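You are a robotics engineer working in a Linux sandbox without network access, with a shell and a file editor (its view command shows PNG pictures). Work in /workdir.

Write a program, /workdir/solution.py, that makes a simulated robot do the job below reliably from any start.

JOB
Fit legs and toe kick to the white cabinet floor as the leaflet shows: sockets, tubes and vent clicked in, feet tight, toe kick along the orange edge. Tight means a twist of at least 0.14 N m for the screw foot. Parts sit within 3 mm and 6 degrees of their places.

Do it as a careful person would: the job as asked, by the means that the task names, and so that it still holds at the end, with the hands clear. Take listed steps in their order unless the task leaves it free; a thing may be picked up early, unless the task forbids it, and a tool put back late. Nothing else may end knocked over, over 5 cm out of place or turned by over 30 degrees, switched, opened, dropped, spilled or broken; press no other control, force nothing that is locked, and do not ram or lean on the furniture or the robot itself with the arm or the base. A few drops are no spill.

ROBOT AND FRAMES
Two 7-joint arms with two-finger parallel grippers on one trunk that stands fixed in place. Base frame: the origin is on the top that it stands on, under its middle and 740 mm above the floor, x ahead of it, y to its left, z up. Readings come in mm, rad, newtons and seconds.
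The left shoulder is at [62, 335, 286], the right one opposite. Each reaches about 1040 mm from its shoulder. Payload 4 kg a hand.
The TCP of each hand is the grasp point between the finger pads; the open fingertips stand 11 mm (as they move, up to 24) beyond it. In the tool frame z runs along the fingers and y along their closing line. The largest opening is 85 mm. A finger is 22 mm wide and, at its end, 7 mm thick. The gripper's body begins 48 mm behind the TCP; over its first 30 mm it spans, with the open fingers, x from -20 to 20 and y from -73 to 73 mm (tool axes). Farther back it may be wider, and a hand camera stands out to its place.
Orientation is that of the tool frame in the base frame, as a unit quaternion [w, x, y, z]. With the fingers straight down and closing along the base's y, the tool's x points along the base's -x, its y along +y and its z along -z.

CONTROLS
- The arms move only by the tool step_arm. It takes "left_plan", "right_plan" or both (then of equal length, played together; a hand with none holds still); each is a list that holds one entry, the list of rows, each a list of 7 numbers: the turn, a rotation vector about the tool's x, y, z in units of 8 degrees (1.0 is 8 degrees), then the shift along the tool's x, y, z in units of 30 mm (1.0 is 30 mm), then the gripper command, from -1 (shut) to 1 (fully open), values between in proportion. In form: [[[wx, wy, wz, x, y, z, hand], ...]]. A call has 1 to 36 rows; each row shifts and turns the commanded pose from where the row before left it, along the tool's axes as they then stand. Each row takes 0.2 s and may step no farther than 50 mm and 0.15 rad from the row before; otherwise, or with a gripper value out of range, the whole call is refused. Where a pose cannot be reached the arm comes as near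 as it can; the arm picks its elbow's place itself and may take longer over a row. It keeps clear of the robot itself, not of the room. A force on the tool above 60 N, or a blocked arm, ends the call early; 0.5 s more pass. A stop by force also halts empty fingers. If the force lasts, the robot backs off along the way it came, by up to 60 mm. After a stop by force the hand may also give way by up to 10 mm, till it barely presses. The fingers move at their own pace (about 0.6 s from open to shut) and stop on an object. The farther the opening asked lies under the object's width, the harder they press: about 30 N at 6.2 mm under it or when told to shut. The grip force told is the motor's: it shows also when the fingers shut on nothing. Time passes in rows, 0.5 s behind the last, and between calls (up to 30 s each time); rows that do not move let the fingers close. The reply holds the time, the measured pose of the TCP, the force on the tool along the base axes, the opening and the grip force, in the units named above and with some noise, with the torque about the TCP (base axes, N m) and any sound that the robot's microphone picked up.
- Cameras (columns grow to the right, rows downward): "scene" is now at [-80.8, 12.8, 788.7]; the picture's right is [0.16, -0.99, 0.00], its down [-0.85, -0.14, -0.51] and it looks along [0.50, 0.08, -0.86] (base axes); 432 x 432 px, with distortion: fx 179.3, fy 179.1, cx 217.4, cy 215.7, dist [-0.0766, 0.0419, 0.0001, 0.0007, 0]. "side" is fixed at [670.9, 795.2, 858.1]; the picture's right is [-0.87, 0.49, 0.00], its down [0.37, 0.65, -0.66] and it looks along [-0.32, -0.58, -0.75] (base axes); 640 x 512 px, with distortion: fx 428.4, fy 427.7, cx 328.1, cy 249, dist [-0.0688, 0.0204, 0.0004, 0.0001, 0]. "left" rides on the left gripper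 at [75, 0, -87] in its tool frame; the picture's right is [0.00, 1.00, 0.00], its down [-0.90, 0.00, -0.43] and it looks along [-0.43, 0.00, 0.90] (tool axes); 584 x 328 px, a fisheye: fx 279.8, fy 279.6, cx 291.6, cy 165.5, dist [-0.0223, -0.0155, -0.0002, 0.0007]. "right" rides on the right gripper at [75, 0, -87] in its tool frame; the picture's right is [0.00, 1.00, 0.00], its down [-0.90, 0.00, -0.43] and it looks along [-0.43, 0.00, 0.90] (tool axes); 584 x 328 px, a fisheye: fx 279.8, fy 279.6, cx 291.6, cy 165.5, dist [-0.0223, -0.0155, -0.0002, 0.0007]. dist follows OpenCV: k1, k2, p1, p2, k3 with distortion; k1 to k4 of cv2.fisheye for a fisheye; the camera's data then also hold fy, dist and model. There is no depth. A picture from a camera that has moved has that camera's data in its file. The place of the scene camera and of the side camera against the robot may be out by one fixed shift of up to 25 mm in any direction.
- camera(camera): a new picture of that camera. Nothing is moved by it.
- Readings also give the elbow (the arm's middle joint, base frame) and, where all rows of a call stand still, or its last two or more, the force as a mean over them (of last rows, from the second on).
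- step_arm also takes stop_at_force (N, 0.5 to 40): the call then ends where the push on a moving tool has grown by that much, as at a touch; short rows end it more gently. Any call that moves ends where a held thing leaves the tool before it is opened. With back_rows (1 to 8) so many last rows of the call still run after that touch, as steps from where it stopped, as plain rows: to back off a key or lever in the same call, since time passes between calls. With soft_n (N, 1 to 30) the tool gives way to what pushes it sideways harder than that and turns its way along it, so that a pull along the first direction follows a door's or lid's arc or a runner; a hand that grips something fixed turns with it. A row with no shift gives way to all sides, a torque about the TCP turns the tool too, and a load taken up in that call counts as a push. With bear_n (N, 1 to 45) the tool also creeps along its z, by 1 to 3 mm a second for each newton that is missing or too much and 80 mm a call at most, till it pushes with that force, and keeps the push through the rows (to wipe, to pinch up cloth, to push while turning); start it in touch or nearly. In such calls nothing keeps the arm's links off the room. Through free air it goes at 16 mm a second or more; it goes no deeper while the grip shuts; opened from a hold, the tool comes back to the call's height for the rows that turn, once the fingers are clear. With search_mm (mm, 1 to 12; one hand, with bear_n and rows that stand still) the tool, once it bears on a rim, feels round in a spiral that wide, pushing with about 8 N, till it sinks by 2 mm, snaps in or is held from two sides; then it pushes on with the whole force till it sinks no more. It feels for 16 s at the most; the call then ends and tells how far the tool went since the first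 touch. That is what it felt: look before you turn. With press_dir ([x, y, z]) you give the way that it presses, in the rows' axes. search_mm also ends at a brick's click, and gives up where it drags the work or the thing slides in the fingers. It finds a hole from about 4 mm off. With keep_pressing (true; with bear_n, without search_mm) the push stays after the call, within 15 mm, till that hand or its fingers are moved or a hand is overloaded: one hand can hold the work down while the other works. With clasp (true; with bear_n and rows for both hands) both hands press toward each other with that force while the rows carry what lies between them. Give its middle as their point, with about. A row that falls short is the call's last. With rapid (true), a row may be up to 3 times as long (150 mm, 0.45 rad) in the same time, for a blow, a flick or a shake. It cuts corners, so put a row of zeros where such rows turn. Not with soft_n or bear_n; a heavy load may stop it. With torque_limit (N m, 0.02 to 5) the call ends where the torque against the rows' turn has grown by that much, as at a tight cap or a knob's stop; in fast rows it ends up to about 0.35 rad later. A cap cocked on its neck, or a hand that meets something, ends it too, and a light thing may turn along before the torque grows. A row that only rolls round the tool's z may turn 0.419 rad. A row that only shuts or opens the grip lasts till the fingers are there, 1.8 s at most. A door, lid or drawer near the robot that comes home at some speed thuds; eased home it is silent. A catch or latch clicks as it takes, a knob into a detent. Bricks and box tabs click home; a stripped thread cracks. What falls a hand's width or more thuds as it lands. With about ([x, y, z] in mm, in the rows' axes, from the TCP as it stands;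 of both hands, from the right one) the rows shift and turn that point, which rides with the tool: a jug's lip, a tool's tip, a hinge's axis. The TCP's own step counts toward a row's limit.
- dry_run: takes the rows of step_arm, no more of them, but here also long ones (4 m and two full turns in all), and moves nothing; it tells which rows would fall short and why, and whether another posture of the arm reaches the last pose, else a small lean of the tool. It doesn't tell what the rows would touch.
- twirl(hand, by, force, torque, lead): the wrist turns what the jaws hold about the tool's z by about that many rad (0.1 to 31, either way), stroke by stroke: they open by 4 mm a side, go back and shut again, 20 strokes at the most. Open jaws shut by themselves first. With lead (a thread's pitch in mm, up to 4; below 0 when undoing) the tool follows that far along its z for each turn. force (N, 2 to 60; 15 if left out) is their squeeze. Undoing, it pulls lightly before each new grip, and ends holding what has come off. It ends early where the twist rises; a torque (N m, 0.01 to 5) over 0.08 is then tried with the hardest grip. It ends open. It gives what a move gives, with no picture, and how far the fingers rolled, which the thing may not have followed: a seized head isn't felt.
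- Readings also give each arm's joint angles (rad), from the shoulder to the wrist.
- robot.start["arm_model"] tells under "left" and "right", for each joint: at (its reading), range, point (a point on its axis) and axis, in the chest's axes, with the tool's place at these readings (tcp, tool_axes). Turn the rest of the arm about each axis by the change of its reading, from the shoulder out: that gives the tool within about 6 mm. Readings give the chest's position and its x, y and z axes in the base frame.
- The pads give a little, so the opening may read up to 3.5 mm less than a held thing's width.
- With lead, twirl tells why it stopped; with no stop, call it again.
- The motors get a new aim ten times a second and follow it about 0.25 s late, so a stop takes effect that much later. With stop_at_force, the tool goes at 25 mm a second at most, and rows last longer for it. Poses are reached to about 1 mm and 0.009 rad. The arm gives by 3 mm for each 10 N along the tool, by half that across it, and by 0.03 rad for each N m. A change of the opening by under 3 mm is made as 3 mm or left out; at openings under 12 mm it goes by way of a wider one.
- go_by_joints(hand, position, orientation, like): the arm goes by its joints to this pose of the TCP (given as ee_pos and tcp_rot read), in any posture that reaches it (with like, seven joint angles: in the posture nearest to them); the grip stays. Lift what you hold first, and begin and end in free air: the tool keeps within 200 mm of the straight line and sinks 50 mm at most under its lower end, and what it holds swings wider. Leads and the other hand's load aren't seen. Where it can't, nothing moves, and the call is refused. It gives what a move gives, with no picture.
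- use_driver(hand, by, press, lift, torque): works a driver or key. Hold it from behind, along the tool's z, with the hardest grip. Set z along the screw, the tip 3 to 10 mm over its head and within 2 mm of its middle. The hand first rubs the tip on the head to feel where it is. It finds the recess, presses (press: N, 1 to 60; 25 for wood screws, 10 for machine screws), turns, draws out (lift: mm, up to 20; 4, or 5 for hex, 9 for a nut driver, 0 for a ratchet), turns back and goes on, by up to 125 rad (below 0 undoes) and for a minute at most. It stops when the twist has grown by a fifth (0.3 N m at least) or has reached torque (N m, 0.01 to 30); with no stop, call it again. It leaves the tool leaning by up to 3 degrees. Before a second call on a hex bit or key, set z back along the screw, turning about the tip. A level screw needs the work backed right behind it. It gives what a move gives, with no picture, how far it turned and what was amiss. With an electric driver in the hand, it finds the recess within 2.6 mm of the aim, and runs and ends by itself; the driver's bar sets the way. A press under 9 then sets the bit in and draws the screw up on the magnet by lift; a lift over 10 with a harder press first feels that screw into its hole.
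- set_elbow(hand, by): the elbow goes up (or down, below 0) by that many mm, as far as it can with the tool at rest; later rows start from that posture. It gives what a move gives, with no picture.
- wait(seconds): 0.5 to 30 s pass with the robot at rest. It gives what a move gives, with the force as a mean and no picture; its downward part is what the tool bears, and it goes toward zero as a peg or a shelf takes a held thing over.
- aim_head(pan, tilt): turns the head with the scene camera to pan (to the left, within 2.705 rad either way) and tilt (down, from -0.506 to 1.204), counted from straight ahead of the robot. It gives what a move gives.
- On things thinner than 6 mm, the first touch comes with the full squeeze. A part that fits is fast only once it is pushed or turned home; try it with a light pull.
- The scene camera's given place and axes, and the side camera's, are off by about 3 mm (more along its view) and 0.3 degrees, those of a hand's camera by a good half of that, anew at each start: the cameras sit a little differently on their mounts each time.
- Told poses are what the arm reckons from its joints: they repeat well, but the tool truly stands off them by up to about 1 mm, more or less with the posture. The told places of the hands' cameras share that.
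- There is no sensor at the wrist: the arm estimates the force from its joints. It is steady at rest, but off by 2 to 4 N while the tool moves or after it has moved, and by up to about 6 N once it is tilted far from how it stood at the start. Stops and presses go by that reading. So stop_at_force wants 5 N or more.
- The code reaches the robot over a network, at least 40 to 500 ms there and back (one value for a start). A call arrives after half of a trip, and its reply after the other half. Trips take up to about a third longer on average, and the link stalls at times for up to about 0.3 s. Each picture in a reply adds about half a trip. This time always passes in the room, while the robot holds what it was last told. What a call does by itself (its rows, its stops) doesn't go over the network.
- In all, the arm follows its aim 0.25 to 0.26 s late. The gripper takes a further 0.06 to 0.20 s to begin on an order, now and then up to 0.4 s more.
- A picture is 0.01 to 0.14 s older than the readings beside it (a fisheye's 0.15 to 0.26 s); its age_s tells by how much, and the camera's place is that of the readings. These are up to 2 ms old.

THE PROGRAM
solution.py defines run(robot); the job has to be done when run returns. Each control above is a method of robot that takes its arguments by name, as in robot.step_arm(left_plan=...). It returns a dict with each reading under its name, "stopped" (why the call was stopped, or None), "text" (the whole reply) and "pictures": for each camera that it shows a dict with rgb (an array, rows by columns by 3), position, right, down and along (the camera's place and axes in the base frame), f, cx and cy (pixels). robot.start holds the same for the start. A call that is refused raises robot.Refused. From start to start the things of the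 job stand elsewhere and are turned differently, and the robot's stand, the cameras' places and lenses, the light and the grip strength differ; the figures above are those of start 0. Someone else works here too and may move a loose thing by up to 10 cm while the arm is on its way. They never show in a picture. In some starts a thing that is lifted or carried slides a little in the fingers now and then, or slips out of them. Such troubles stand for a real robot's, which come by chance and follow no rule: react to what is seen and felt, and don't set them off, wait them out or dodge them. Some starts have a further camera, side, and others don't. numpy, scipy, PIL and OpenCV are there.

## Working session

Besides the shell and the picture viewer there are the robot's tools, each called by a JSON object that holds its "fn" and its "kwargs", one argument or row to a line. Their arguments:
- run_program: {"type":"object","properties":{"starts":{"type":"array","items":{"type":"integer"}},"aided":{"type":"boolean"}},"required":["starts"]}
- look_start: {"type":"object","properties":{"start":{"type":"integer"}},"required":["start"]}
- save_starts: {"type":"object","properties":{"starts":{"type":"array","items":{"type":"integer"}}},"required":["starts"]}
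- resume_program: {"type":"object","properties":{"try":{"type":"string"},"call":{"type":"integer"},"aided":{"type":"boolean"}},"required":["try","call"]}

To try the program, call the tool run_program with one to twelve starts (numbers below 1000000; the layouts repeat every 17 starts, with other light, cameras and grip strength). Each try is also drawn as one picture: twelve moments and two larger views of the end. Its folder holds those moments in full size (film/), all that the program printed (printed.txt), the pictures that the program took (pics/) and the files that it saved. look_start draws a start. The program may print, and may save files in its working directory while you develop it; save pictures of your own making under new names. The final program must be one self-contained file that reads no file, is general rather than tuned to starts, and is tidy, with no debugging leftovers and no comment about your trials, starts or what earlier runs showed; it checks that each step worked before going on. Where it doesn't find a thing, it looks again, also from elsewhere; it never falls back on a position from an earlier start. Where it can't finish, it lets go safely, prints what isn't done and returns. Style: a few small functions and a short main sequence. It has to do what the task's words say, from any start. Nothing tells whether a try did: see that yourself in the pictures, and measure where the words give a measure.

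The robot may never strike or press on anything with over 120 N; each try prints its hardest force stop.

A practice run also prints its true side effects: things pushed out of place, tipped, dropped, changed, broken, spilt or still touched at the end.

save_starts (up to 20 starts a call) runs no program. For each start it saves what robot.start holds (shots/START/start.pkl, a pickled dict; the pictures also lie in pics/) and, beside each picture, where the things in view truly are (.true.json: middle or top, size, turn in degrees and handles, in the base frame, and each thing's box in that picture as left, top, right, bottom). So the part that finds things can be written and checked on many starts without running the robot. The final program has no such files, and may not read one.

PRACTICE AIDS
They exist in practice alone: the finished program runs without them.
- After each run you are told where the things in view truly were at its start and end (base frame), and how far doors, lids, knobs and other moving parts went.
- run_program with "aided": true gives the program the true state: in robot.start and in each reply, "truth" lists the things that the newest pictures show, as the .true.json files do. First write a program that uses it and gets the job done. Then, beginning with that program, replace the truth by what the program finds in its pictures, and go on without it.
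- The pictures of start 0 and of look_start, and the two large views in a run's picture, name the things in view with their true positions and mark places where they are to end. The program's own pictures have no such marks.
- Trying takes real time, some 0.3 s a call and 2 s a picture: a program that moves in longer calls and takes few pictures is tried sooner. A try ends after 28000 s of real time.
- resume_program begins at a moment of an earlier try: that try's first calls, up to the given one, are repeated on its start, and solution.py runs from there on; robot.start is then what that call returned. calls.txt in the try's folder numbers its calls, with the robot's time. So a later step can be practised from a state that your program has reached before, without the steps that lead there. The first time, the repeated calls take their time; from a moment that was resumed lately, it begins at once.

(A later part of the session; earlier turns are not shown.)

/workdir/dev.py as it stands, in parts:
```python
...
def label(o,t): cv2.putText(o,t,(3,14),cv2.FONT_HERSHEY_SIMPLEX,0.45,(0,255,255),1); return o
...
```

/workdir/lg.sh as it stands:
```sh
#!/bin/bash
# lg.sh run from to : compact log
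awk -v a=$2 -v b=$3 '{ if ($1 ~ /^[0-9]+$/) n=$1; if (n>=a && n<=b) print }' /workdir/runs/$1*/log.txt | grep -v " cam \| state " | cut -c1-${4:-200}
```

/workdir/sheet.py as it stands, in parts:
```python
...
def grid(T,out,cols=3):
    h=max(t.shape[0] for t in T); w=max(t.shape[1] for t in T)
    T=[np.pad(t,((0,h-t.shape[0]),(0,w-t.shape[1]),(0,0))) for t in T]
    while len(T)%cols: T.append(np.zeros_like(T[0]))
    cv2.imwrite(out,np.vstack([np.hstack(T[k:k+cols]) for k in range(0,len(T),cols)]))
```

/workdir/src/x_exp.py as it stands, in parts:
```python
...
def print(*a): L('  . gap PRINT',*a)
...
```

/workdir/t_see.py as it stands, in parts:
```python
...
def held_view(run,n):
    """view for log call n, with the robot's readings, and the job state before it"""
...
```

{"fn": "run_program", "kwargs": {
  "starts": [1,3,7,9],
  "aided": true
}}

```text
start 1: the program ran to its end; ended at 1356 s after 436 calls; force stops 0; side effects: none; picture: runs/020_start1/film.png
truly, at the start (base frame, mm): cabinet floor middle [274.0, 170.0, 9.0], turned -90.0 degrees; toe kick clip middle [345.0, 504.0, 14.0], turned 86.0 degrees; toe kick clip middle [481.0, 585.0, 14.0], turned 40.0 degrees; toe kick board middle [465.0, -120.0, 50.0], turned -90.0 degrees; leg socket middle [50.0, 485.0, 19.0], turned 24.0 degrees; leg tube middle [222.0, -342.0, 15.0], turned 129.0 degrees; screw foot middle [102.0, 6.0, 22.0], turned -31.0 degrees; leg socket middle [162.0, 483.0, 19.0], turned 128.0 degrees; leg tube middle [62.0, -96.0, 15.0], turned -82.0 degrees; screw foot middle [520.0, -83.0, 22.0], turned 15.0 degrees; leg socket middle [104.0, 221.0, 19.0], turned -161.0 degrees; leg tube middle [159.0, -85.0, 15.0], turned -62.0 degrees; screw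 foot middle [263.0, -77.0, 22.0], turned 162.0 degrees; leg socket middle [257.0, 464.0, 19.0], turned 101.0 degrees; leg tube middle [100.0, -205.0, 15.0], turned -26.0 degrees; screw foot middle [330.0, -252.0, 22.0], turned -170.0 degrees
truly, at the end (base frame, mm): cabinet floor middle [272.0, 173.0, 9.0], turned -93.0 degrees; toe kick clip middle [208.0, 301.0, 32.0], turned -92.0 degrees; toe kick clip middle [197.0, 51.0, 32.0], turned -93.0 degrees; toe kick board middle [174.0, 178.0, 66.0], turned -93.0 degrees; leg socket middle [326.0, 45.0, 26.0], turned -3.0 degrees; leg tube middle [219.0, 300.0, 62.0], turned -53.0 degrees; screw foot middle [219.0, 300.0, 93.0], turned 28.0 degrees; leg socket middle [208.0, 51.0, 26.0], turned 177.0 degrees; leg tube middle [208.0, 51.0, 62.0], turned -123.0 degrees; screw foot middle [335.0, 296.0, 93.0], turned -164.0 degrees; leg socket middle [219.0, 300.0, 26.0], turned 177.0 degrees; leg tube middle [326.0, 45.0, 62.0], turned -123.0 degrees; screw foot middle [208.0, 51.0, 93.0], turned 176.0 degrees; leg socket middle [337.0, 295.0, 26.0], turned 87.0 degrees; leg tube middle [336.0, 296.0, 62.0], turned -93.0 degrees; screw foot middle [326.0, 45.0, 93.0], turned 161.0 degrees

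start 3: the program ran to its end; ended at 1075 s after 383 calls; force stops 0; side effects: none; picture: runs/020_start3/film.png
truly, at the start (base frame, mm): cabinet floor middle [341.0, -185.0, 9.0], turned -90.0 degrees; toe kick clip middle [441.0, 105.0, 14.0], turned -90.0 degrees; toe kick clip middle [364.0, 198.0, 14.0], turned -91.0 degrees; toe kick board middle [515.0, -470.0, 50.0], turned -90.0 degrees; leg socket middle [111.0, 69.0, 19.0], turned -74.0 degrees; leg tube middle [91.0, -475.0, 15.0], turned 46.0 degrees; screw foot middle [606.0, -441.0, 22.0], turned 140.0 degrees; leg socket middle [233.0, 62.0, 19.0], turned 144.0 degrees; leg tube middle [255.0, -577.0, 15.0], turned -52.0 degrees; screw foot middle [431.0, -616.0, 22.0], turned -148.0 degrees; leg socket middle [316.0, 50.0, 19.0], turned 91.0 degrees; leg tube middle [159.0, -691.0, 15.0], turned 175.0 degrees; screw foot middle [328.0, -680.0, 22.0], turned 173.0 degrees; leg socket middle [425.0, 288.0, 19.0], turned -47.0 degrees; leg tube middle [317.0, -516.0, 38.0], turned 146.0 degrees; screw foot middle [288.0, -415.0, 22.0], turned 73.0 degrees
truly, at the end (base frame, mm): cabinet floor middle [339.0, -186.0, 9.0], turned -92.0 degrees; toe kick clip middle [267.0, -310.0, 32.0], turned -91.0 degrees; toe kick clip middle [274.0, -59.0, 32.0], turned -92.0 degrees; toe kick board middle [515.0, -470.0, 50.0], turned -90.0 degrees; leg socket middle [277.0, -309.0, 26.0], turned -2.0 degrees; leg tube middle [283.0, -59.0, 62.0], turned 43.0 degrees; screw foot middle [395.0, -312.0, 93.0], turned 125.0 degrees; leg socket middle [402.0, -63.0, 26.0], turned 178.0 degrees; leg tube middle [277.0, -309.0, 62.0], turned 165.0 degrees; screw foot middle [402.0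, -63.0, 93.0], turned -116.0 degrees; leg socket middle [284.0, -59.0, 26.0], turned 88.0 degrees; leg tube middle [402.0, -63.0, 62.0], turned 118.0 degrees; screw foot middle [283.0, -59.0, 93.0], turned -75.0 degrees; leg socket middle [395.0, -313.0, 26.0], turned -2.0 degrees; leg tube middle [395.0, -312.0, 62.0], turned 160.0 degrees; screw foot middle [288.0, -415.0, 22.0], turned 73.0 degrees

start 7: the program ran to its end; ended at 1406 s after 497 calls; force stops 0; side effects: none; picture: runs/020_start7/film.png
truly, at the start (base frame, mm): cabinet floor middle [340.0, 110.0, 9.0], turned -89.0 degrees; toe kick clip middle [404.0, 354.0, 14.0], turned 69.0 degrees; toe kick clip middle [445.0, 478.0, 14.0], turned -59.0 degrees; toe kick board middle [515.0, -170.0, 50.0], turned -90.0 degrees; leg socket middle [145.0, 215.0, 19.0], turned -178.0 degrees; leg tube middle [234.0, -349.0, 15.0], turned 107.0 degrees; screw foot middle [139.0, -119.0, 22.0], turned -176.0 degrees; leg socket middle [266.0, 396.0, 19.0], turned -132.0 degrees; leg tube middle [299.0, -162.0, 15.0], turned 102.0 degrees; screw foot middle [133.0, -23.0, 22.0], turned 23.0 degrees; leg socket middle [524.0, 586.0, 19.0], turned -81.0 degrees; leg tube middle [131.0, 60.0, 15.0], turned -156.0 degrees; screw foot middle [223.0, -215.0, 22.0], turned 133.0 degrees; leg tube middle [327.0, -336.0, 15.0], turned 66.0 degrees; screw foot middle [421.0, -313.0, 22.0], turned 82.0 degrees; air vent middle [485.0, 290.0, 19.0], turned -90.0 degrees
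truly, at the end (base frame, mm): cabinet floor middle [340.0, 109.0, 9.0], turned -91.0 degrees; toe kick clip middle [270.0, -15.0, 32.0], turned -91.0 degrees; toe kick clip middle [275.0, 236.0, 32.0], turned -91.0 degrees; toe kick board middle [244.0, 108.0, 66.0], turned 89.0 degrees; leg socket middle [285.0, 235.0, 26.0], turned 179.0 degrees; leg tube middle [402.0, 233.0, 62.0], turned 73.0 degrees; screw foot middle [286.0, 235.0, 93.0], turned -61.0 degrees; leg socket middle [280.0, -15.0, 26.0], turned 179.0 degrees; leg tube middle [285.0, 235.0, 62.0], turned 44.0 degrees; screw foot middle [280.0, -15.0, 93.0], turned 9.0 degrees; leg socket middle [402.0, 233.0, 26.0], turned -91.0 degrees; leg tube middle [398.0, -17.0, 62.0], turned 101.0 degrees; screw foot middle [402.0, 234.0, 93.0], turned 180.0 degrees; leg socket middle [398.0, -17.0, 26.0], turned -1.0 degrees; leg tube middle [280.0, -15.0, 62.0], turned -135.0 degrees; screw foot middle [398.0, -17.0, 93.0], turned 161.0 degrees

start 9: the program ran to its end; ended at 1042 s after 381 calls; force stops 0; side effects: none; picture: runs/020_start9/film.png
truly, at the start (base frame, mm): cabinet floor middle [333.0, 155.0, 9.0], turned -87.0 degrees; toe kick clip middle [423.0, 410.0, 14.0], turned -82.0 degrees; toe kick clip middle [507.0, 539.0, 14.0], turned 170.0 degrees; toe kick board middle [515.0, -170.0, 50.0], turned -90.0 degrees; leg socket middle [143.0, 324.0, 19.0], turned -179.0 degrees; leg tube middle [302.0, -236.0, 15.0], turned -50.0 degrees; screw foot middle [160.0, -24.0, 22.0], turned -68.0 degrees; leg socket middle [323.0, 461.0, 19.0], turned 60.0 degrees; leg tube middle [185.0, -260.0, 15.0], turned 36.0 degrees; screw foot middle [419.0, -326.0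, 22.0], turned 85.0 degrees; leg socket middle [126.0, 431.0, 19.0], turned -3.0 degrees; leg tube middle [219.0, -390.0, 15.0], turned -73.0 degrees; screw foot middle [298.0, -137.0, 22.0], turned 115.0 degrees; leg socket middle [236.0, 435.0, 19.0], turned 25.0 degrees; leg tube middle [74.0, -95.0, 15.0], turned 68.0 degrees; screw foot middle [592.0, -172.0, 22.0], turned 16.0 degrees
truly, at the end (base frame, mm): cabinet floor middle [326.0, 173.0, 9.0], turned -97.0 degrees; toe kick clip middle [242.0, 56.0, 32.0], turned -97.0 degrees; toe kick clip middle [272.0, 304.0, 32.0], turned -96.0 degrees; toe kick board middle [515.0, -170.0, 50.0], turned -90.0 degrees; leg socket middle [253.0, 56.0, 26.0], turned 173.0 degrees; leg tube middle [252.0, 56.0, 62.0], turned 98.0 degrees; screw foot middle [160.0, -24.0, 22.0], turned -68.0 degrees; leg socket middle [400.0, 290.0, 26.0], turned -7.0 degrees; leg tube middle [371.0, 42.0, 62.0], turned -127.0 degrees; screw foot middle [419.0, -326.0, 22.0], turned 85.0 degrees; leg socket middle [283.0, 304.0, 26.0], turned -97.0 degrees; leg tube middle [400.0, 290.0, 62.0], turned -97.0 degrees; screw foot middle [298.0, -137.0, 22.0], turned 115.0 degrees; leg socket middle [370.0, 42.0, 26.0], turned -7.0 degrees; leg tube middle [283.0, 304.0, 62.0], turned -112.0 degrees; screw foot middle [371.0, 43.0, 93.0], turned 69.0 degrees
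```

```bash
cd /workdir; for s in 1 3 7 9; do echo == $s; grep "gap \(snap\|slip\|screw\|meas\|PRINT\)\|TROUBLE\|Error\|chamfer\|sear=" runs/020_start$s/log.txt | cut -c1-200 | sed 's/^  . //' | uniq -c | sed 's/^ *1 //' ; done
```

```text
== 1
gap snap_in (0.0,-0.2,-0.2) clicks 1
gap snap_in (0.6,0.5,-0.0) clicks 1
gap snap_in (-0.6,0.2,0.2) clicks 1
gap snap_in (-0.1,-0.5,-0.2) clicks 1
gap slip_on (0.4,-0.2,0.1) clicks 0
gap slip_on (0.7,-0.7,-0.0) clicks 0
gap snap_in (0.5,-1.0,-0.3) clicks 1
gap snap_in (-1.0,0.0,0.1) clicks 1
gap snap_in (-0.4,-0.7,-1.3) clicks 1
gap snap_in (-0.3,-1.1,-0.5) clicks 1
gap screw_in (1.1,0.1,1.2) clicks 0
gap screw_in (1.6,-2.0,0.6) clicks 0
  !! TROUBLE the foot does not go into its tube
gap screw_in (0.2,0.0,24.0) clicks 0
gap PRINT Trying again: the foot does not go into its tube.
gap screw_in (-0.6,-1.3,2.6) clicks 0
gap screw_in (0.4,-1.0,0.9) clicks 0
  !! TROUBLE the toe kick does not go all the way down
gap slip_on (-0.5,0.6,7.2) clicks 0
gap PRINT Trying again: the toe kick does not go all the way down.
  !! TROUBLE no place to take the toe kick to
gap PRINT Trying again: no place to take the toe kick to.
  !! TROUBLE no place to take the toe kick to
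gap PRINT Trying again: no place to take the toe kick to.
  !! TROUBLE no place to take the toe kick to
gap PRINT Trying again: no place to take the toe kick to.
  !! TROUBLE no place to take the toe kick to
gap PRINT Trying again: no place to take the toe kick to.
  !! TROUBLE no place to take the toe kick to
gap PRINT Trying again: no place to take the toe kick to.
  !! TROUBLE no place to take the toe kick to
gap PRINT Trying again: no place to take the toe kick to.
  !! TROUBLE no place to take the toe kick to
gap PRINT Trying again: no place to take the toe kick to.
  !! TROUBLE no place to take the toe kick to
gap PRINT Trying again: no place to take the toe kick to.
  !! TROUBLE no place to take the toe kick to
gap PRINT Trying again: no place to take the toe kick to.
  !! TROUBLE no place to take the toe kick to
gap PRINT Trying again: no place to take the toe kick to.
  !! TROUBLE no place to take the toe kick to
gap PRINT Trying again: no place to take the toe kick to.
  !! TROUBLE no place to take the toe kick to
gap PRINT Trying again: no place to take the toe kick to.
  !! TROUBLE no place to take the toe kick to
gap PRINT Trying again: no place to take the toe kick to.
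  !! TROUBLE no place to take the toe kick to
gap PRINT Trying again: no place to take the toe kick to.
  !! TROUBLE no place to take the toe kick to
gap PRINT Trying again: no place to take the toe kick to.
  !! TROUBLE no place to take the toe kick to
gap PRINT Trying again: no place to take the toe kick to.
  !! TROUBLE no place to take the toe kick to
gap PRINT Trying again: no place to take the toe kick to.
  !! TROUBLE no place to take the toe kick to
gap PRINT Trying again: no place to take the toe kick to.
gap PRINT Not finished: a toe kick could not be fitted. Not fitted: toe kick x1, vent x1.
  !! TROUBLE no place to take the toe kick to
== 3
gap snap_in (0.4,-0.2,-0.0) clicks 1
gap snap_in (0.4,-0.4,-0.5) clicks 1
gap snap_in (0.2,-0.5,0.1) clicks 1
gap snap_in (0.2,-0.9,-0.2) clicks 1
gap slip_on (0.4,-0.1,0.2) clicks 0
gap slip_on (0.1,-0.2,0.1) clicks 0
gap snap_in (-0.3,0.0,-0.3) clicks 1
gap snap_in (0.1,-0.3,-0.1) clicks 1
gap snap_in (0.0,-0.2,-0.5) clicks 1
gap snap_in (-0.1,-0.7,1.7) clicks 1
gap screw_in (-0.3,0.8,0.2) clicks 0
gap screw_in (-0.9,0.5,1.8) clicks 0
  !! TROUBLE the foot has slipped out
gap PRINT Trying again: the foot has slipped out.
gap PRINT Not finished: a foot does not get tight. Not fitted: toe kick x1, foot x2, vent x1.
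== 7
gap snap_in (-0.4,-0.1,0.2) clicks 1
gap snap_in (-0.2,0.0,-0.2) clicks 1
gap snap_in (0.1,-0.1,-0.3) clicks 1
143 316 step l (405.9,-10.6,63.6) F(2,0,6) w42.9 bear=12 sear=3 the l:[-0.2, -3.1, -0.1]
  !! TROUBLE the socket did not click
gap snap_in (0.6,-4.2,10.8) clicks 0
gap PRINT Trying again: the socket did not click.
gap snap_in (0.3,-0.9,-0.2) clicks 1
gap slip_on (-0.4,-0.4,0.1) clicks 0
gap slip_on (-0.6,0.5,0.3) clicks 0
gap snap_in (-0.7,0.4,-1.4) clicks 1
gap snap_in (-0.2,0.7,-1.3) clicks 1
gap snap_in (-0.3,0.4,-0.0) clicks 1
  !! TROUBLE the arm stopped on its way: stopped (right hand): the held thing left the tool; the commanded pose is now the measured one
gap PRINT Trying again: the arm stopped on its way: stopped (right hand): the held thing left the tool; the commanded pose is now the measured one.
  !! TROUBLE the fingers did not get hold of the tube
gap PRINT Trying again: the fingers did not get hold of the tube.
  !! TROUBLE the arm stopped on its way: stopped (right hand): the held thing left the tool; the commanded pose is now the measured one
gap PRINT Trying again: the arm stopped on its way: stopped (right hand): the held thing left the tool; the commanded pose is now the measured one.
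gap snap_in (-0.9,0.9,-0.2) clicks 1
gap screw_in (-0.7,-1.7,1.5) clicks 0
gap screw_in (-0.6,0.6,0.5) clicks 0
gap screw_in (-1.8,-0.1,2.0) clicks 0
gap screw_in (3.2,1.8,2.0) clicks 0
488 1383 step l (243.2,105.1,79.7) F(-2,0,-1) w12.1 bear=12 sear=3 stopp:row 8 (left): it sank and bears again, or is held from two sides the l:[-1.9, -0.2, -23.9]
  !! TROUBLE the toe kick does not go all the way down
gap slip_on (-2.3,-1.7,5.6) clicks 0
gap PRINT Trying again: the toe kick does not go all the way down.
  !! TROUBLE no place to take the toe kick to
gap PRINT Trying again: no place to take the toe kick to.
  !! TROUBLE no place to take the toe kick to
gap PRINT Trying again: no place to take the toe kick to.
  !! TROUBLE no place to take the toe kick to
gap PRINT Trying again: no place to take the toe kick to.
  !! TROUBLE no place to take the toe kick to
gap PRINT Trying again: no place to take the toe kick to.
  !! TROUBLE no place to take the toe kick to
gap PRINT Trying again: no place to take the toe kick to.
  !! TROUBLE no place to take the toe kick to
gap PRINT Trying again: no place to take the toe kick to.
  !! TROUBLE no place to take the toe kick to
gap PRINT Trying again: no place to take the toe kick to.
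  !! TROUBLE no place to take the toe kick to
gap PRINT Trying again: no place to take the toe kick to.
  !! TROUBLE no place to take the toe kick to
gap PRINT Trying again: no place to take the toe kick to.
  !! TROUBLE no place to take the toe kick to
gap PRINT Trying again: no place to take the toe kick to.
  !! TROUBLE no place to take the toe kick to
gap PRINT Trying again: no place to take the toe kick to.
  !! TROUBLE no place to take the toe kick to
gap PRINT Trying again: no place to take the toe kick to.
  !! TROUBLE no place to take the toe kick to
gap PRINT Trying again: no place to take the toe kick to.
  !! TROUBLE no place to take the toe kick to
gap PRINT Trying again: no place to take the toe kick to.
  !! TROUBLE no place to take the toe kick to
gap PRINT Trying again: no place to take the toe kick to.
  !! TROUBLE no place to take the toe kick to
gap PRINT Trying again: no place to take the toe kick to.
  !! TROUBLE no place to take the toe kick to
gap PRINT Trying again: no place to take the toe kick to.
  !! TROUBLE no place to take the toe kick to
gap PRINT Trying again: no place to take the toe kick to.
gap PRINT Not finished: a toe kick could not be fitted. Not fitted: toe kick x1, vent x1.
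  !! TROUBLE no place to take the toe kick to
== 9
73 196 step l (389.3,287.8,56.5) F(-9,-2,10) w41.6 bear=12 sear=3 the l:[0.3, 8.6, -5.8]
gap snap_in (0.3,8.5,-0.2) clicks 1
gap snap_in (0.5,0.5,0.1) clicks 1
119 302 step r (277.8,290.2,64.0) F(2,4,9) w42.9 bear=12 sear=3 the r:[1.5, -2.9, 0.1]
  !! TROUBLE the socket did not click
gap snap_in (0.7,-0.7,10.9) clicks 0
gap PRINT Trying again: the socket did not click.
147 358 step r (264.0,43.8,57.3) F(-1,2,2) w42.9 bear=12 sear=3 stopp:row 8 (right): it sank and bears again, or is held from two sides the r:[-3.5, -1.3, -6.4]
gap snap_in (-1.3,0.1,0.4) clicks 1
gap snap_in (-0.1,-0.5,-0.2) clicks 1
gap slip_on (0.0,-0.1,0.4) clicks 0
gap slip_on (-0.2,0.3,0.2) clicks 0
gap snap_in (-0.1,-0.2,-0.3) clicks 1
gap snap_in (-0.4,0.9,-0.1) clicks 1
gap snap_in (0.3,1.3,-1.3) clicks 1
gap snap_in (0.9,0.7,-2.5) clicks 1
gap PRINT Not finished: a foot does not get tight. Not fitted: toe kick x1, foot x4, vent x1.
```

```bash
cd /workdir; cat > sm.sh <<'E'
#!/bin/bash
# sm.sh RUN : troubles and seatings
for d in /workdir/runs/$1*; do echo "== ${d##*/}"; awk '{ if ($1 ~ /^[0-9]+$/) n=$1 } /gap (snap|slip|screw)/{ if ($0 !~ /clicks 0/ || $3!="snap_in") {printf "%s%s ", substr($3,1,2), $4; next} } /TROUBLE|Error|chamfer|gap meas|PRINT (Not|All)/{ s=$0; sub(/^ *(\. gap|\.|!! TROUBLE)/,"",s); if (s!=last) printf "\n%d:%s\n", n, substr(s,1,190); last=s } /sear=/{printf "[srch %d] ", n}' $d/log.txt | grep -v '^$'; echo; done
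E
grep -n "twir" runs/020_start9/log.txt runs/020_start3/log.txt | cut -c1-420
```

```text
runs/020_start9/log.txt:474:372 966 twir r (378.5,43.0,126.0) F(0,2,-0) w71.9 by=24 forc=20 torq=0.22 lead=3.0 finge:13.963 strok:5
runs/020_start9/log.txt:475:373 1005 twir r (377.9,42.8,125.6) F(1,2,-1) w73.3 by=24 forc=20 torq=0.22 lead=3.0 stopp:the twist at the wrist rose to the torque asked for finge:4.712 strok:4
runs/020_start9/log.txt:476:374 1017 twir r (377.4,42.8,125.8) F(-0,0,1) w73.3 by=24 forc=20 torq=0.22 lead=3.0 stopp:the twist at the wrist rose to the torque asked for finge:0.035 strok:2
runs/020_start9/log.txt:477:375 1029 twir r (377.6,42.1,125.8) F(0,2,1) w73.3 by=24 forc=20 torq=0.22 lead=3.0 stopp:the twist at the wrist rose to the torque asked for finge:0.035 strok:2
runs/020_start3/log.txt:400:318 731 twir r (402.7,-309.2,120.6) F(-0,0,1) w74.0 by=24 forc=20 torq=0.22 lead=3.0 finge:16.755 strok:6
runs/020_start3/log.txt:401:319 757 twir r (402.0,-309.0,120.2) F(-1,0,1) w74.0 by=24 forc=20 torq=0.22 lead=3.0 stopp:the twist at the wrist rose to the torque asked for finge:1.658 strok:3
runs/020_start3/log.txt:428:339 856 twir r (399.9,-59.1,123.6) F(0,1,-0) w74.5 by=24 forc=20 torq=0.22 lead=3.0 finge:13.788 strok:5
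runs/020_start3/log.txt:429:340 895 twir r (400.2,-60.0,121.8) F(-1,2,0) w74.5 by=24 forc=20 torq=0.22 lead=3.0 stopp:the twist at the wrist rose to the torque asked for finge:4.712 strok:4
runs/020_start3/log.txt:473:374 1025 twir r (281.7,-60.0,126.6) F(-2,1,3) w73.2 by=24 forc=20 torq=0.22 lead=3.0 finge:17.977 strok:6
runs/020_start3/log.txt:474:375 1039 twir r (281.6,-59.9,126.1) F(-1,1,0) w73.2 by=24 forc=20 torq=0.22 lead=3.0 stopp:the twist at the wrist rose to the torque asked for finge:0.559 strok:2
runs/020_start3/log.txt:475:376 1051 twir r (281.8,-60.1,126.3) F(-1,1,2) w73.2 by=24 forc=20 torq=0.22 lead=3.0 stopp:the twist at the wrist rose to the torque asked for finge:0.035 strok:2
runs/020_start3/log.txt:476:377 1063 twir r (282.2,-60.0,126.7) F(-2,0,1) w73.2 by=24 forc=20 torq=0.22 lead=3.0 stopp:the twist at the wrist rose to the torque asked for finge:0.035 strok:2
```

```bash
cd /workdir; grep -n "toe kick" runs/020_start1/log.txt | head -3 | cut -c1-80; ./lg.sh 020_start1 410 436 | grep -v "no place"; ./lg.sh 020_start7 470 497 | grep -v "no place"; grep -a -o "finge[a-z_ ]*" runs/020_start9/calls.txt runs/020_start9/printed.txt | head -2; tail -3 runs/020_start9/calls.txt | cut -c1-300
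```

```text
31:  . find toe kick 1.10(465,-117,10) 0.79(465,-148,10) 0.66(464,-85,10) [4s]
527:  . choose 0.1 right toe kick(465.7,-117.6,52.1) yaw-0.3 up1.00 T(0.7,2.4,2.
532:  . fit_resting 0.93 d(-0.9,-1.6,-1.9) toe kick(464.9,-119.2,50.2) yaw-0.0 u
410 1299 go_b r (465.9,-117.8,130.3) F(-2,1,-1) w21.9  
  . fit_resting 0.93 d(-0.9,-1.6,-1.9) toe kick(464.9,-119.2,50.2) yaw-0.0 up1.00 T(-0.1,0.8,0.2) y-90.0 t0 
413 1305 step r (463.8,-119.2,58.4) F(-3,1,0) w21.9 stop=12 
414 1307 step r (464.1,-118.9,58.7) F(-3,1,0) w11.9  
415 1310 step r (464.3,-119.4,128.7) F(-1,0,-2) w11.9  
  . fit_held 0.98 d(0.2,-0.0,0.2)(0.0,-0.3,0.0) toe kick(464.3,-119.5,120.2) yaw0.2 up1.00 T(0.3,1.5,0.2) y-90.0 t0 
  . destination toe kick(174.2,178.8,65.7) yaw-2.7 up1.00 final=True q(1.3,0.6,-0.0,1.5,-0.0,1.0,0.2) 
418 1313 go_b r (464.7,-119.1,179.3) F(-2,1,-2) w11.9  
419 1317 go_b r (173.6,178.8,193.8) F(-1,0,-1) w11.9  
420 1318 go_b r (174.3,179.4,143.7) F(-0,2,-3) w11.9  
  . fit_held 0.99 d(-0.1,-0.1,0.1)(0.0,-0.1,-0.0) toe kick(174.1,179.0,135.3) yaw-2.7 up1.00 T(-0.9,1.0,0.3) y-93.0 t0 
  . fit_resting 0.64 d(-0.5,-0.6,-0.0) cabinet floor(271.1,173.6,9.0) yaw-2.7 up1.00 T(-0.9,0.6,0.0) y-93.0 t0 
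  . fit_resting 0.64 d(-0.5,-0.7,-0.0) cabinet floor(271.1,173.5,9.0) yaw-2.7 up1.00 T(-0.9,0.5,0.0) y-93.0 t0 
423 1324 step r (174.4,177.4,105.0) F(-0,2,-2) w11.9 stop=10 
426 1327 step r (173.8,178.4,101.5) F(-1,2,-4) w11.9 stop=9 
427 1331 step r (173.6,178.5,81.9) F(-1,1,-1) w11.9 stop=9 stopp:row 13 (right): F
428 1333 step r (173.5,179.2,81.6) F(-2,-0,6) w11.9 bear=8 
  !! TROUBLE the toe kick does not go all the way down
  . gap slip_on (-0.5,0.6,7.2) clicks 0
  . gap PRINT Trying again: the toe kick does not go all the way down.
429 1336 step r (173.5,177.9,135.5) F(-3,0,-3) w11.9  
  . gap PRINT Not finished: a toe kick could not be fitted. Not fitted: toe kick x1, vent x1.
430 1342 step r (174.0,178.5,81.9) F(-0,-0,-2) w11.9 stop=6 stopp:row 13 (right): F
431 1344 step r (174.0,178.6,82.0) F(-1,-0,0) w22.4  
432 1346 step r (174.0,178.3,151.3) F(-2,1,-1) w22.4  
  . gap after foot(218.1,301.2,93.0) yaw-2.7 up1.00 T(-0.9,1.2,-0.0) y28.0 t0
435 1352 go_b r (479.6,-291.0,266.1) F(-2,-0,-1) w22.4  
436 1356 go_b r (179.5,-604.1,340.1) F(-1,1,-1) w22.4 dq(0.2,-0.0,0.2,0.0,0.0,0.0,-0.0)  
470 1343 go_b l (519.1,-164.0,127.2) F(-1,2,-1) w21.6  
  . fit_resting 0.89 d(-3.2,-4.0,3.3) toe kick(516.0,-171.7,52.2) yaw0.1 up1.00 T(1.0,-1.7,2.2) y-90.0 t0 
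473 1348 step l (516.1,-167.6,59.3) F(-0,2,-1) w21.6 stop=12 
474 1350 step l (516.0,-167.7,60.5) F(-1,2,1) w12.1  
475 1352 step l (516.2,-167.1,129.4) F(1,2,-2) w12.1  
  . fit_held 0.77 d(0.5,-1.6,0.2)(-0.0,-0.1,-0.0) toe kick(517.8,-171.6,121.3) yaw-0.2 up1.00 T(0.8,-1.6,2.3) y-90.0 t0 
  . destination toe kick(243.4,109.6,65.7) yaw179.5 up1.00 final=True q(1.0,0.4,-0.0,2.1,0.2,1.0,-2.7) 
478 1355 go_b l (516.0,-166.6,179.3) F(0,1,-3) w12.1  
479 1366 go_b l (245.2,105.3,253.9) F(-0,-0,-1) w12.1  
480 1368 go_b l (245.0,105.7,143.8) F(-1,0,-1) w12.1  
  . fit_held 0.43 d(-1.7,1.5,-0.4)(0.0,-0.0,0.0) toe kick(245.0,108.1,135.8) yaw179.3 up1.00 T(0.0,1.1,4.8) y89.0 t0 
  . fit_resting 0.62 d(0.5,0.3,-0.0) cabinet floor(341.3,109.1,9.0) yaw-0.7 up1.00 T(1.3,0.1,0.0) y-91.0 t0 
  . fit_resting 0.62 d(0.5,0.3,-0.0) cabinet floor(341.3,109.2,9.0) yaw-0.7 up1.00 T(1.3,0.2,0.0) y-91.0 t0 
483 1374 step l (245.0,106.8,104.9) F(-0,-0,-3) w12.1 stop=10 
486 1376 step l (245.4,105.3,103.6) F(0,-0,-2) w12.1 stop=9 stopp:row 1 (left): F
487 1378 step l (245.4,105.4,103.3) F(-1,1,10) w12.1 bear=12 
488 1383 step l (243.2,105.1,79.7) F(-2,0,-1) w12.1 bear=12 sear=3 stopp:row 8 (left): it sank and bears again, or is held from two sides the l:[-1.9, -0.2, -23.9]
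489 1386 step l (243.3,105.0,79.7) F(-2,1,5) w12.1 bear=8 
  !! TROUBLE the toe kick does not go all the way down
  . gap slip_on (-2.3,-1.7,5.6) clicks 0
  . gap PRINT Trying again: the toe kick does not go all the way down.
490 1389 step l (243.4,105.2,137.7) F(-0,-0,-2) w12.1  
  . gap PRINT Not finished: a toe kick could not be fitted. Not fitted: toe kick x1, vent x1.
491 1394 step l (243.5,106.1,79.8) F(0,-0,-1) w12.1 stop=6 stopp:row 14 (left): F
492 1396 step l (243.6,106.1,79.8) F(0,-0,1) w22.4  
493 1398 step l (243.8,106.0,150.3) F(0,-0,-0) w22.4  
  . gap after foot(284.0,234.9,93.0) yaw-0.7 up1.00 T(-2.0,-0.1,0.0) y-61.0 t1
496 1402 go_b l (365.0,373.0,241.6) F(0,0,-0) w22.4  
497 1406 go_b l (180.5,603.8,339.8) F(-0,2,0) w22.4 dq(0.3,-0.0,0.3,0.0,0.0,0.0,-0.0)  
379 1034.8 s camera
380 1038.6 s go_by_joints
381 1042.2 s go_by_joints
```

```bash
cd /workdir; ls runs/020_start1/pics | tail -8; python3 - <<'E'
from t_see import *
T=[]
for n in (422,425,434):
    v,j=held_view('020_start1',n); T.append(label(np.ascontiguousarray(v.picture['rgb'][::-1,::-1,::-1]),str(n)))
    T[-1]=(255*(T[-1]/255.)**0.6).astype(np.uint8)
grid(T,'v/a.png',2)
E
grep -n "toe kick" runs/019_start0/log.txt | tail -8 | cut -c1-170; grep -A12 "destination toe" runs/019_start0/log.txt | tail -22 | cut -c1-150
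```

```text
471_right.json
471_right.png
477_right.json
477_right.png
480_right.json
480_right.png
489_right.json
489_right.png
405:  . choose 0.1 right toe kick(515.6,-170.2,49.9) yaw0.1 up1.00 T(0.6,-0.2,-0.1) y-90.0 t0 fit=True w12 toolz(-0.00,0.00,-1.00) hold(0,0,53) 
410:  . fit_resting 0.80 d(-0.4,-0.5,0.9) toe kick(515.2,-170.7,50.8) yaw-0.0 up1.00 T(0.2,-0.7,0.8) y-90.0 t0 
415:  . fit_held 0.95 d(0.0,-0.1,0.2)(-0.0,-0.2,-0.0) toe kick(515.6,-170.8,120.6) yaw0.1 up1.00 T(0.6,-0.8,0.6) y-90.0 t0 
417:  . destination toe kick(260.3,135.4,65.7) yaw5.0 up1.00 final=True q(1.2,0.6,-0.0,1.5,-0.0,1.0,-2.6) 
422:  . fit_held 0.99 d(-0.2,-0.0,0.2)(0.0,-0.1,-0.0) toe kick(260.7,136.0,135.7) yaw4.9 up1.00 T(0.7,-1.0,0.7) y-85.0 t0 
439:  . gap after toe kick(259.2,136.4,65.7) yaw4.4 up1.00 T(0.2,-3.6,-0.3) y-86.0 t0
466:  . gap after toe kick(259.2,136.4,65.7) yaw4.4 up1.00 T(0.2,-3.6,-0.3) y-86.0 t0
497:  . gap after toe kick(259.2,136.4,65.7) yaw4.4 up1.00 T(0.2,-3.6,-0.3) y-86.0 t0
  . destination toe kick(260.3,135.4,65.7) yaw5.0 up1.00 final=True q(1.2,0.6,-0.0,1.5,-0.0,1.0,-2.6) 
660 1960 go_b r (515.9,-171.8,179.1) F(-0,-1,-3) w12.0  
661 1963 go_b r (259.9,134.6,193.8) F(1,-1,-4) w12.0  
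662 1964 go_b r (260.7,134.9,144.0) F(1,0,-3) w12.0  
664 cam right
  . fit_held 0.99 d(-0.2,-0.0,0.2)(0.0,-0.1,-0.0) toe kick(260.7,136.0,135.7) yaw4.9 up1.00 T(0.7,-1.0,0.7) y-85.0 t0 
  . fit_resting 0.58 d(-1.0,-0.0,-0.0) cabinet floor(356.4,143.9,9.0) yaw4.4 up1.00 T(0.4,-0.1,0.0) y-86.0 t0 
  . fit_resting 0.56 d(-1.2,0.1,-0.0) cabinet floor(356.2,144.1,9.0) yaw4.3 up1.00 T(0.2,0.1,0.0) y-86.0 t0 
665 1970 step r (258.9,134.7,103.5) F(1,-1,-2) w12.0 stop=10 
667 cam right
668 1974 step r (258.5,136.2,100.7) F(1,-0,-3) w12.0 stop=9 
669 1977 step r (258.9,136.1,74.6) F(-0,-3,2) w12.0 stop=9 
  . gap in (-0.2,0.6,0.7) clicks 1
```

View /workdir/v/a.png

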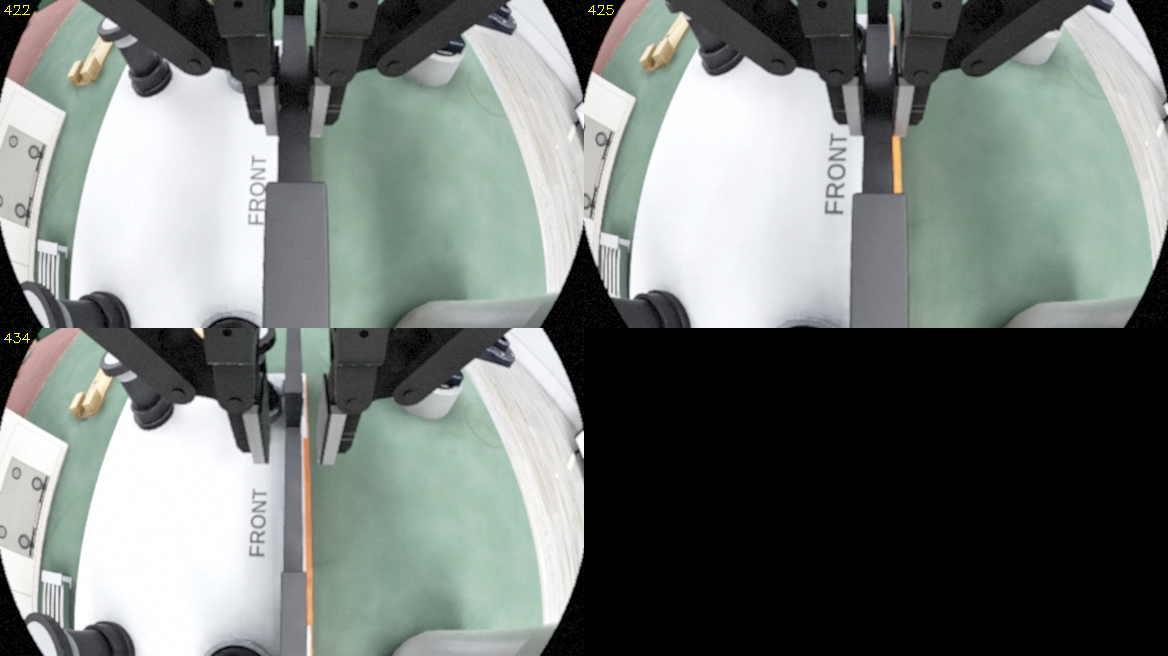

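```bash
cd /workdir; python3 - <<'E'
import re,glob,numpy as np
for f in sorted(glob.glob('runs/02*/log.txt')):
    n=0; tot=0
    for l in open(f):
        if l[0].isdigit(): n=int(l.split()[0])
        m=re.search(r'fit_held (\S+) d(\(.*?\))\(.*?\) (\D+)\(.* up(\S+) T\((.*?)\) y\S+ t(\d+)',l)
        if m:
            T=np.array(eval(m[5])); tot+=1
            tilt=np.degrees(np.arccos(min(1,abs(float(m[4])))))
            if np.abs(T).max()>2.4 or float(m[1])<0.45: print(f[5:15],n,m[3],'share',m[1],'T',T,'up',m[4],'t',m[6])
    print(tot)
E
./lg.sh 020_start7 128 150 170
```

```text
020_start1 88 socket share 0.26 T [-0.6  0.3 -0.1] up 1.00 t 0
020_start1 88 socket share 0.35 T [-0.6  0.4 -0.1] up 1.00 t 0
020_start1 130 socket share 0.32 T [ 0.1  1.1 -0.5] up 1.00 t 0
020_start1 135 socket share 0.33 T [-0.4  0.6 -0.7] up 1.00 t 0
020_start1 179 clip share 0.42 T [0.3 0.3 0.4] up 1.00 t 0
020_start1 198 tube share 0.44 T [0.3 1.6 0.1] up 1.00 t 0
020_start1 282 tube share 0.24 T [-2.   0.5 -0.4] up 1.00 t 0
40
020_start3 107 socket share 0.24 T [0.4 0.1 0.1] up 1.00 t 0
020_start3 127 socket share 0.27 T [ 0.7  0.8 -0.4] up 1.00 t 0
020_start3 163 clip share 0.37 T [ 0.2 -0.   0.4] up 1.00 t 0
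020_start3 167 clip share 0.27 T [ 1.2 -0.3 -0.1] up 1.00 t 0
020_start3 371 foot share 0.26 T [-1.9  0.3  5.2] up 1.00 t 0
32
020_start7 139 socket share 0.32 T [-0.1 -1.1  0. ] up 1.00 t 0
020_start7 151 socket share 0.32 T [-0.5 -0.3 -0.5] up 0.60 t 53
020_start7 178 socket share 0.41 T [ 0.4 -1.3 -0.1] up 1.00 t 0
020_start7 182 socket share 0.38 T [ 0.7 -1.4 -0.4] up 1.00 t 0
020_start7 199 clip share 0.34 T [-0.2  0.2  0.2] up 1.00 t 0
020_start7 203 clip share 0.36 T [ 1.2 -1.   0.2] up 1.00 t 0
020_start7 243 tube share 0.35 T [ 1.7  0.3 -0.3] up 1.00 t 1
020_start7 482 toe kick share 0.43 T [0.  1.1 4.8] up 1.00 t 0
40
020_start9 66 socket share 0.43 T [ 1.2  0.3 -0.2] up 1.00 t 0
020_start9 87 socket share 0.42 T [ 1.2  1.  -0.1] up 1.00 t 1
020_start9 115 socket share 0.41 T [0.4 1.  0.9] up 1.00 t 0
020_start9 125 socket share 0.34 T [0.7 1.3 0.7] up 1.00 t 0
020_start9 140 socket share 0.43 T [-0.1  0.9  0.1] up 1.00 t 0
020_start9 247 tube share 0.39 T [0.9 0.7 0.6] up -0.00 t 90
020_start9 295 tube share 0.17 T [ 1.9 -0.1  0.3] up -0.01 t 90
020_start9 300 tube share 0.30 T [ 0.6  0.7 -0.2] up 1.00 t 0
020_start9 344 tube share 0.17 T [ 2.5 -0.  -0. ] up -0.00 t 90
020_start9 347 tube share 0.28 T [ 0.4  0.4 -2. ] up 1.00 t 0
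35
  . fit_resting 0.73 d(-0.7,-0.1,-0.0) socket(97.1,420.8,18.5) yaw0.0 up1.00 T(0.1,-1.2,-0.5) y99.0 t0 
130 277 step l (101.8,428.0,45.1) F(1,1,-1) w51.7 stop=12 
131 279 step l (102.0,428.0,45.7) F(2,2,2) w42.9  
132 282 step l (102.2,428.7,115.8) F(0,1,-3) w42.9  
  . fit_held 0.69 d(-0.1,0.5,0.1)(-0.0,-0.0,-0.0) socket(98.2,420.6,88.4) yaw0.0 up1.00 T(0.2,-0.4,0.4) y99.0 t0 
  . peg_turn 0.0 
  . fit_held 0.69 d(-0.0,0.1,0.0)(-0.0,-0.0,-0.0) socket(98.2,420.6,88.4) yaw0.0 up1.00 T(0.2,-0.4,0.4) y99.0 t0 
  . destination socket(403.1,-13.2,25.5) yaw1.1 up1.00 final=True q(0.5,0.6,0.0,1.8,-0.7,0.9,-1.0) 
135 285 go_b l (102.0,429.4,165.7) F(2,2,-1) w42.9  
136 288 go_b l (348.6,339.5,137.3) F(0,0,-2) w42.9  
137 290 go_b l (406.8,-5.5,122.2) F(1,2,-3) w42.9  
  . fit_held 0.32 d(-0.1,-0.3,0.1)(-0.4,-0.1,-0.7) socket(402.9,-13.1,95.0) yaw1.8 up1.00 T(-0.1,-1.1,0.0) y100.0 t0 
  . fit_resting 0.87 d(-1.3,-1.4,-0.0) cabinet floor(340.3,109.2,9.0) yaw1.0 up1.00 T(0.3,-0.8,0.0) y-89.0 t0 
  . fit_resting 0.87 d(-1.3,-1.5,-0.0) cabinet floor(340.3,109.2,9.0) yaw1.0 up1.00 T(0.3,-0.8,0.0) y-89.0 t0 
140 296 step l (405.5,-7.2,67.1) F(1,-0,-2) w42.9 stop=9 
141 297 step l (406.1,-7.2,63.8) F(1,2,-1) w42.9 stop=9 stopp:row 6 (left): F
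142 300 step l (406.1,-7.2,63.7) F(-0,5,13) w42.9 bear=12 
143 316 step l (405.9,-10.6,63.6) F(2,0,6) w42.9 bear=12 sear=3 the l:[-0.2, -3.1, -0.1]
144 318 step l (406.0,-10.5,63.5) F(-0,5,23) w42.9 bear=22 
145 321 step l (406.1,-10.5,63.4) F(-2,7,33) w42.9 bear=32 
  !! TROUBLE the socket did not click
  . gap snap_in (0.6,-4.2,10.8) clicks 0
  . gap PRINT Trying again: the socket did not click.
146 323 step l (404.7,-9.8,87.4) F(1,1,-2) w42.9  
  . destination socket(620.0,-50.0,24.4) yaw-70.8 up0.60 final=False q(0.7,0.8,-0.1,1.3,0.5,0.7,-1.0) 
147 326 go_b l (404.8,-9.5,197.8) F(1,2,-3) w42.9  
148 329 go_b l (603.4,-49.8,227.7) F(-2,0,0) w42.9  
149 331 go_b l (603.5,-48.9,117.0) F(0,-1,0) w42.9  
```

```bash
cd /workdir; grep -n "left the tool" runs/020_start7/log.txt | grep -v "TROUBLE\|PRINT" | cut -c1-60;  ./lg.sh 020_start7 266 350 150 | grep -v "PRINT\|find \|go_b.*w[0-9.]*  $" | head -70
```

```text
395:313 678 go_b r (130.5,53.1,100.6) F(-1,-0,0) w0.0 dq(-0.
444:352 764 go_b r (150.2,92.7,99.8) F(-2,-1,2) w0.0  stopp:
  . fit_held 0.45 d(0.1,1.0,-0.1)(-0.0,0.0,0.0) tube(398.8,235.7,132.0) yaw-103.9 up1.00 T(-0.2,0.7,-1.0) y75.0 t0 
  . fit_resting 0.64 d(-0.7,-0.8,-0.0) cabinet floor(340.9,109.1,9.0) yaw1.0 up1.00 T(0.9,-0.9,0.0) y-89.0 t0 
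  . fit_resting 0.64 d(-0.7,-0.8,-0.0) cabinet floor(340.9,109.1,9.0) yaw1.0 up1.00 T(0.9,-0.9,0.0) y-89.0 t0 
269 574 step l (401.5,247.2,100.0) F(2,3,-2) w30.8 stop=9 
270 577 step l (401.2,247.2,77.8) F(-0,5,3) w30.8 stop=9 
271 579 step l (401.1,248.0,75.9) F(-0,8,20) w30.8 bear=22 heard:snap
  . gap snap_in (-0.2,0.7,-1.3) clicks 1
272 581 step l (401.1,248.0,75.9) F(2,3,-2) w41.1  
273 583 step l (401.2,246.6,136.7) F(2,3,-3) w41.1  
  . gap after tube(397.7,235.1,62.0) yaw1.0 up1.00 T(-0.3,-0.9,0.0) y75.0 t0
  . choose 1.8 left tube(331.3,-333.3,15.7) yaw65.1 up0.00 T(4.3,2.7,0.7) y66.0 t90 fit=True w31 toolz(-0.21,-0.45,-0.87) hold(-12,0,53) [3s]
276 589 step l (401.1,246.6,136.7) F(2,3,-3) w41.1  
  . fit_resting 0.78 d(-2.6,-3.0,-0.0) tube(327.8,-336.0,15.7) yaw66.5 up0.00 T(0.8,0.0,0.7) y66.0 t90 
282 601 step l (333.9,-321.5,27.4) F(1,2,-1) w41.1 stop=12 
283 602 step l (333.7,-321.4,27.2) F(1,3,-1) w30.8  
284 605 step l (333.8,-322.5,97.5) F(0,3,-4) w30.8  
  . fit_held 0.60 d(0.6,0.1,-0.3)(-0.0,-0.1,-0.0) tube(327.8,-336.1,85.6) yaw-174.7 up-0.00 T(0.8,0.9,0.6) y-23.0 t90 
  . destination tube(284.1,-16.9,62.0) yaw46.0 up1.00 final=True q(1.5,0.9,-0.0,1.5,0.7,1.6,-2.6) 
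  . fit_held 0.50 d(0.3,0.3,0.2)(-0.0,-0.1,0.0) tube(284.3,-16.8,131.8) yaw46.0 up1.00 T(0.3,0.2,0.8) y-134.0 t0 
  . fit_resting 0.64 d(-0.1,0.4,-0.0) cabinet floor(340.7,109.5,9.0) yaw0.9 up1.00 T(0.7,-0.5,0.0) y-89.0 t0 
  . fit_resting 0.64 d(-0.1,0.4,-0.0) cabinet floor(340.7,109.5,9.0) yaw0.9 up1.00 T(0.7,-0.5,0.0) y-89.0 t0 
293 622 step l (276.2,-25.0,99.3) F(1,0,1) w30.8 stop=9 
294 625 step l (275.5,-24.9,78.6) F(0,1,8) w30.8 stop=9 
295 627 step l (275.1,-25.0,76.9) F(-5,3,22) w30.8 bear=22 heard:snap
  . gap snap_in (-0.3,0.4,-0.0) clicks 1
296 629 step l (275.1,-24.9,76.9) F(1,-2,0) w41.1  
297 631 step l (276.3,-25.1,138.7) F(1,-2,0) w41.1  
  . gap after tube(283.8,-16.4,62.0) yaw0.9 up1.00 T(-0.2,-0.4,0.0) y-133.0 t0
  . choose 3.9 right tube(131.5,60.0,15.7) yaw-155.6 up0.00 T(0.5,0.0,0.7) y-156.0 t90 fit=False w31 toolz(-0.24,-0.11,-0.97) hold(-14,0,42) [5s]
301 646 go_b l (180.0,604.2,340.2) F(-2,1,-2) w41.1 dq(0.2,-0.0,0.2,0.0,0.0,0.0,-0.0)  
302 647 step r (180.8,-603.5,340.0) F(1,-1,2) w40.7  
  . fit_resting 0.78 d(-0.1,-0.4,-0.0) tube(131.4,59.8,15.7) yaw-155.8 up0.00 T(0.4,-0.2,0.7) y-156.0 t90 
308 666 step r (127.1,57.4,29.6) F(-1,-1,2) w40.7 stop=12 
309 667 step r (127.3,58.7,29.3) F(-1,-1,2) w30.8  
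310 670 step r (126.8,57.8,99.3) F(-0,-1,1) w30.8  
  . fit_held 0.62 d(0.2,-0.4,0.2)(-0.0,-0.0,0.0) tube(130.8,59.1,85.4) yaw112.4 up-0.00 T(-0.2,0.1,0.4) y49.0 t90 
  . destination tube(142.0,88.0,15.7) yaw46.1 up0.00 final=False q(1.3,0.5,-0.2,2.1,0.7,0.5,-1.3) [4s]
313 678 go_b r (130.5,53.1,100.6) F(-1,-0,0) w0.0 dq(-0.0,0.2,0.3,-0.1,-0.8,0.2,3.5)  stopp:stopped (right): the held thing left the tool
  !! TROUBLE the arm stopped on its way: stopped (right hand): the held thing left the tool; the commanded pose is now the measured one
314 680 step r (130.6,53.2,100.5) F(-1,-0,1) w60.1  
  . choose 3.8 right tube(110.0,55.5,15.7) yaw-166.8 up0.00 T(0.0,0.5,-0.3) y13.0 t89 fit=False w31 toolz(-0.25,-0.06,-0.97) hold(-14,0,42) [5s]
321 694 step r (145.1,113.3,226.5) F(-1,-2,1) w40.7  
  . fit_resting 0.74 d(0.3,0.1,-0.0) tube(110.3,55.4,15.7) yaw-166.4 up0.00 T(0.3,0.4,-0.3) y13.0 t89 
325 702 step r (105.7,54.3,29.6) F(0,-0,3) w40.7 stop=12 
326 703 step r (105.6,54.3,29.6) F(-1,-2,3) w0.0  
327 705 step r (105.6,54.2,29.6) F(-1,-1,3) w40.7  
328 707 step r (105.6,54.6,100.0) F(-2,-2,2) w40.7  
  . gap after tube(283.8,-16.4,62.0) yaw0.9 up1.00 T(-0.2,-0.4,0.0) y-133.0 t0
  !! TROUBLE the fingers did not get hold of the tube
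331 712 step r (106.2,54.8,190.0) F(-0,-1,-0) w40.7  
  . choose 3.9 right tube(110.3,55.4,15.7) yaw-166.4 up0.00 fit=False w31 toolz(-0.25,-0.06,-0.97) hold(-14,0,26) [5s]
332 718 step r (106.1,54.8,189.9) F(-0,-1,-1) w40.7  
  . fit_resting 0.00 d(-1.2,-0.3,-0.0) tube(109.1,55.2,15.7) yaw-166.5 up0.00 
  . choose 3.0 right tube(139.3,144.1,15.7) yaw-112.6 up0.00 T(0.3,0.1,-0.3) y-22.0 t89 fit=False w31 toolz(-0.00,-0.00,-1.00) hold(-14,0,46) [5s]
343 735 step r (125.0,115.7,226.2) F(0,-2,1) w40.7  
  . fit_resting 0.85 d(-0.1,0.1,-0.0) tube(139.7,144.1,15.7) yaw-111.8 up0.00 T(0.7,0.1,-0.3) y-22.0 t89 
347 748 step r (136.3,136.3,29.0) F(-1,-0,3) w40.7 stop=12 
348 750 step r (136.3,136.4,29.2) F(-1,-0,3) w30.8  
349 753 step r (135.6,136.0,99.3) F(-0,-0,1) w30.8  
```

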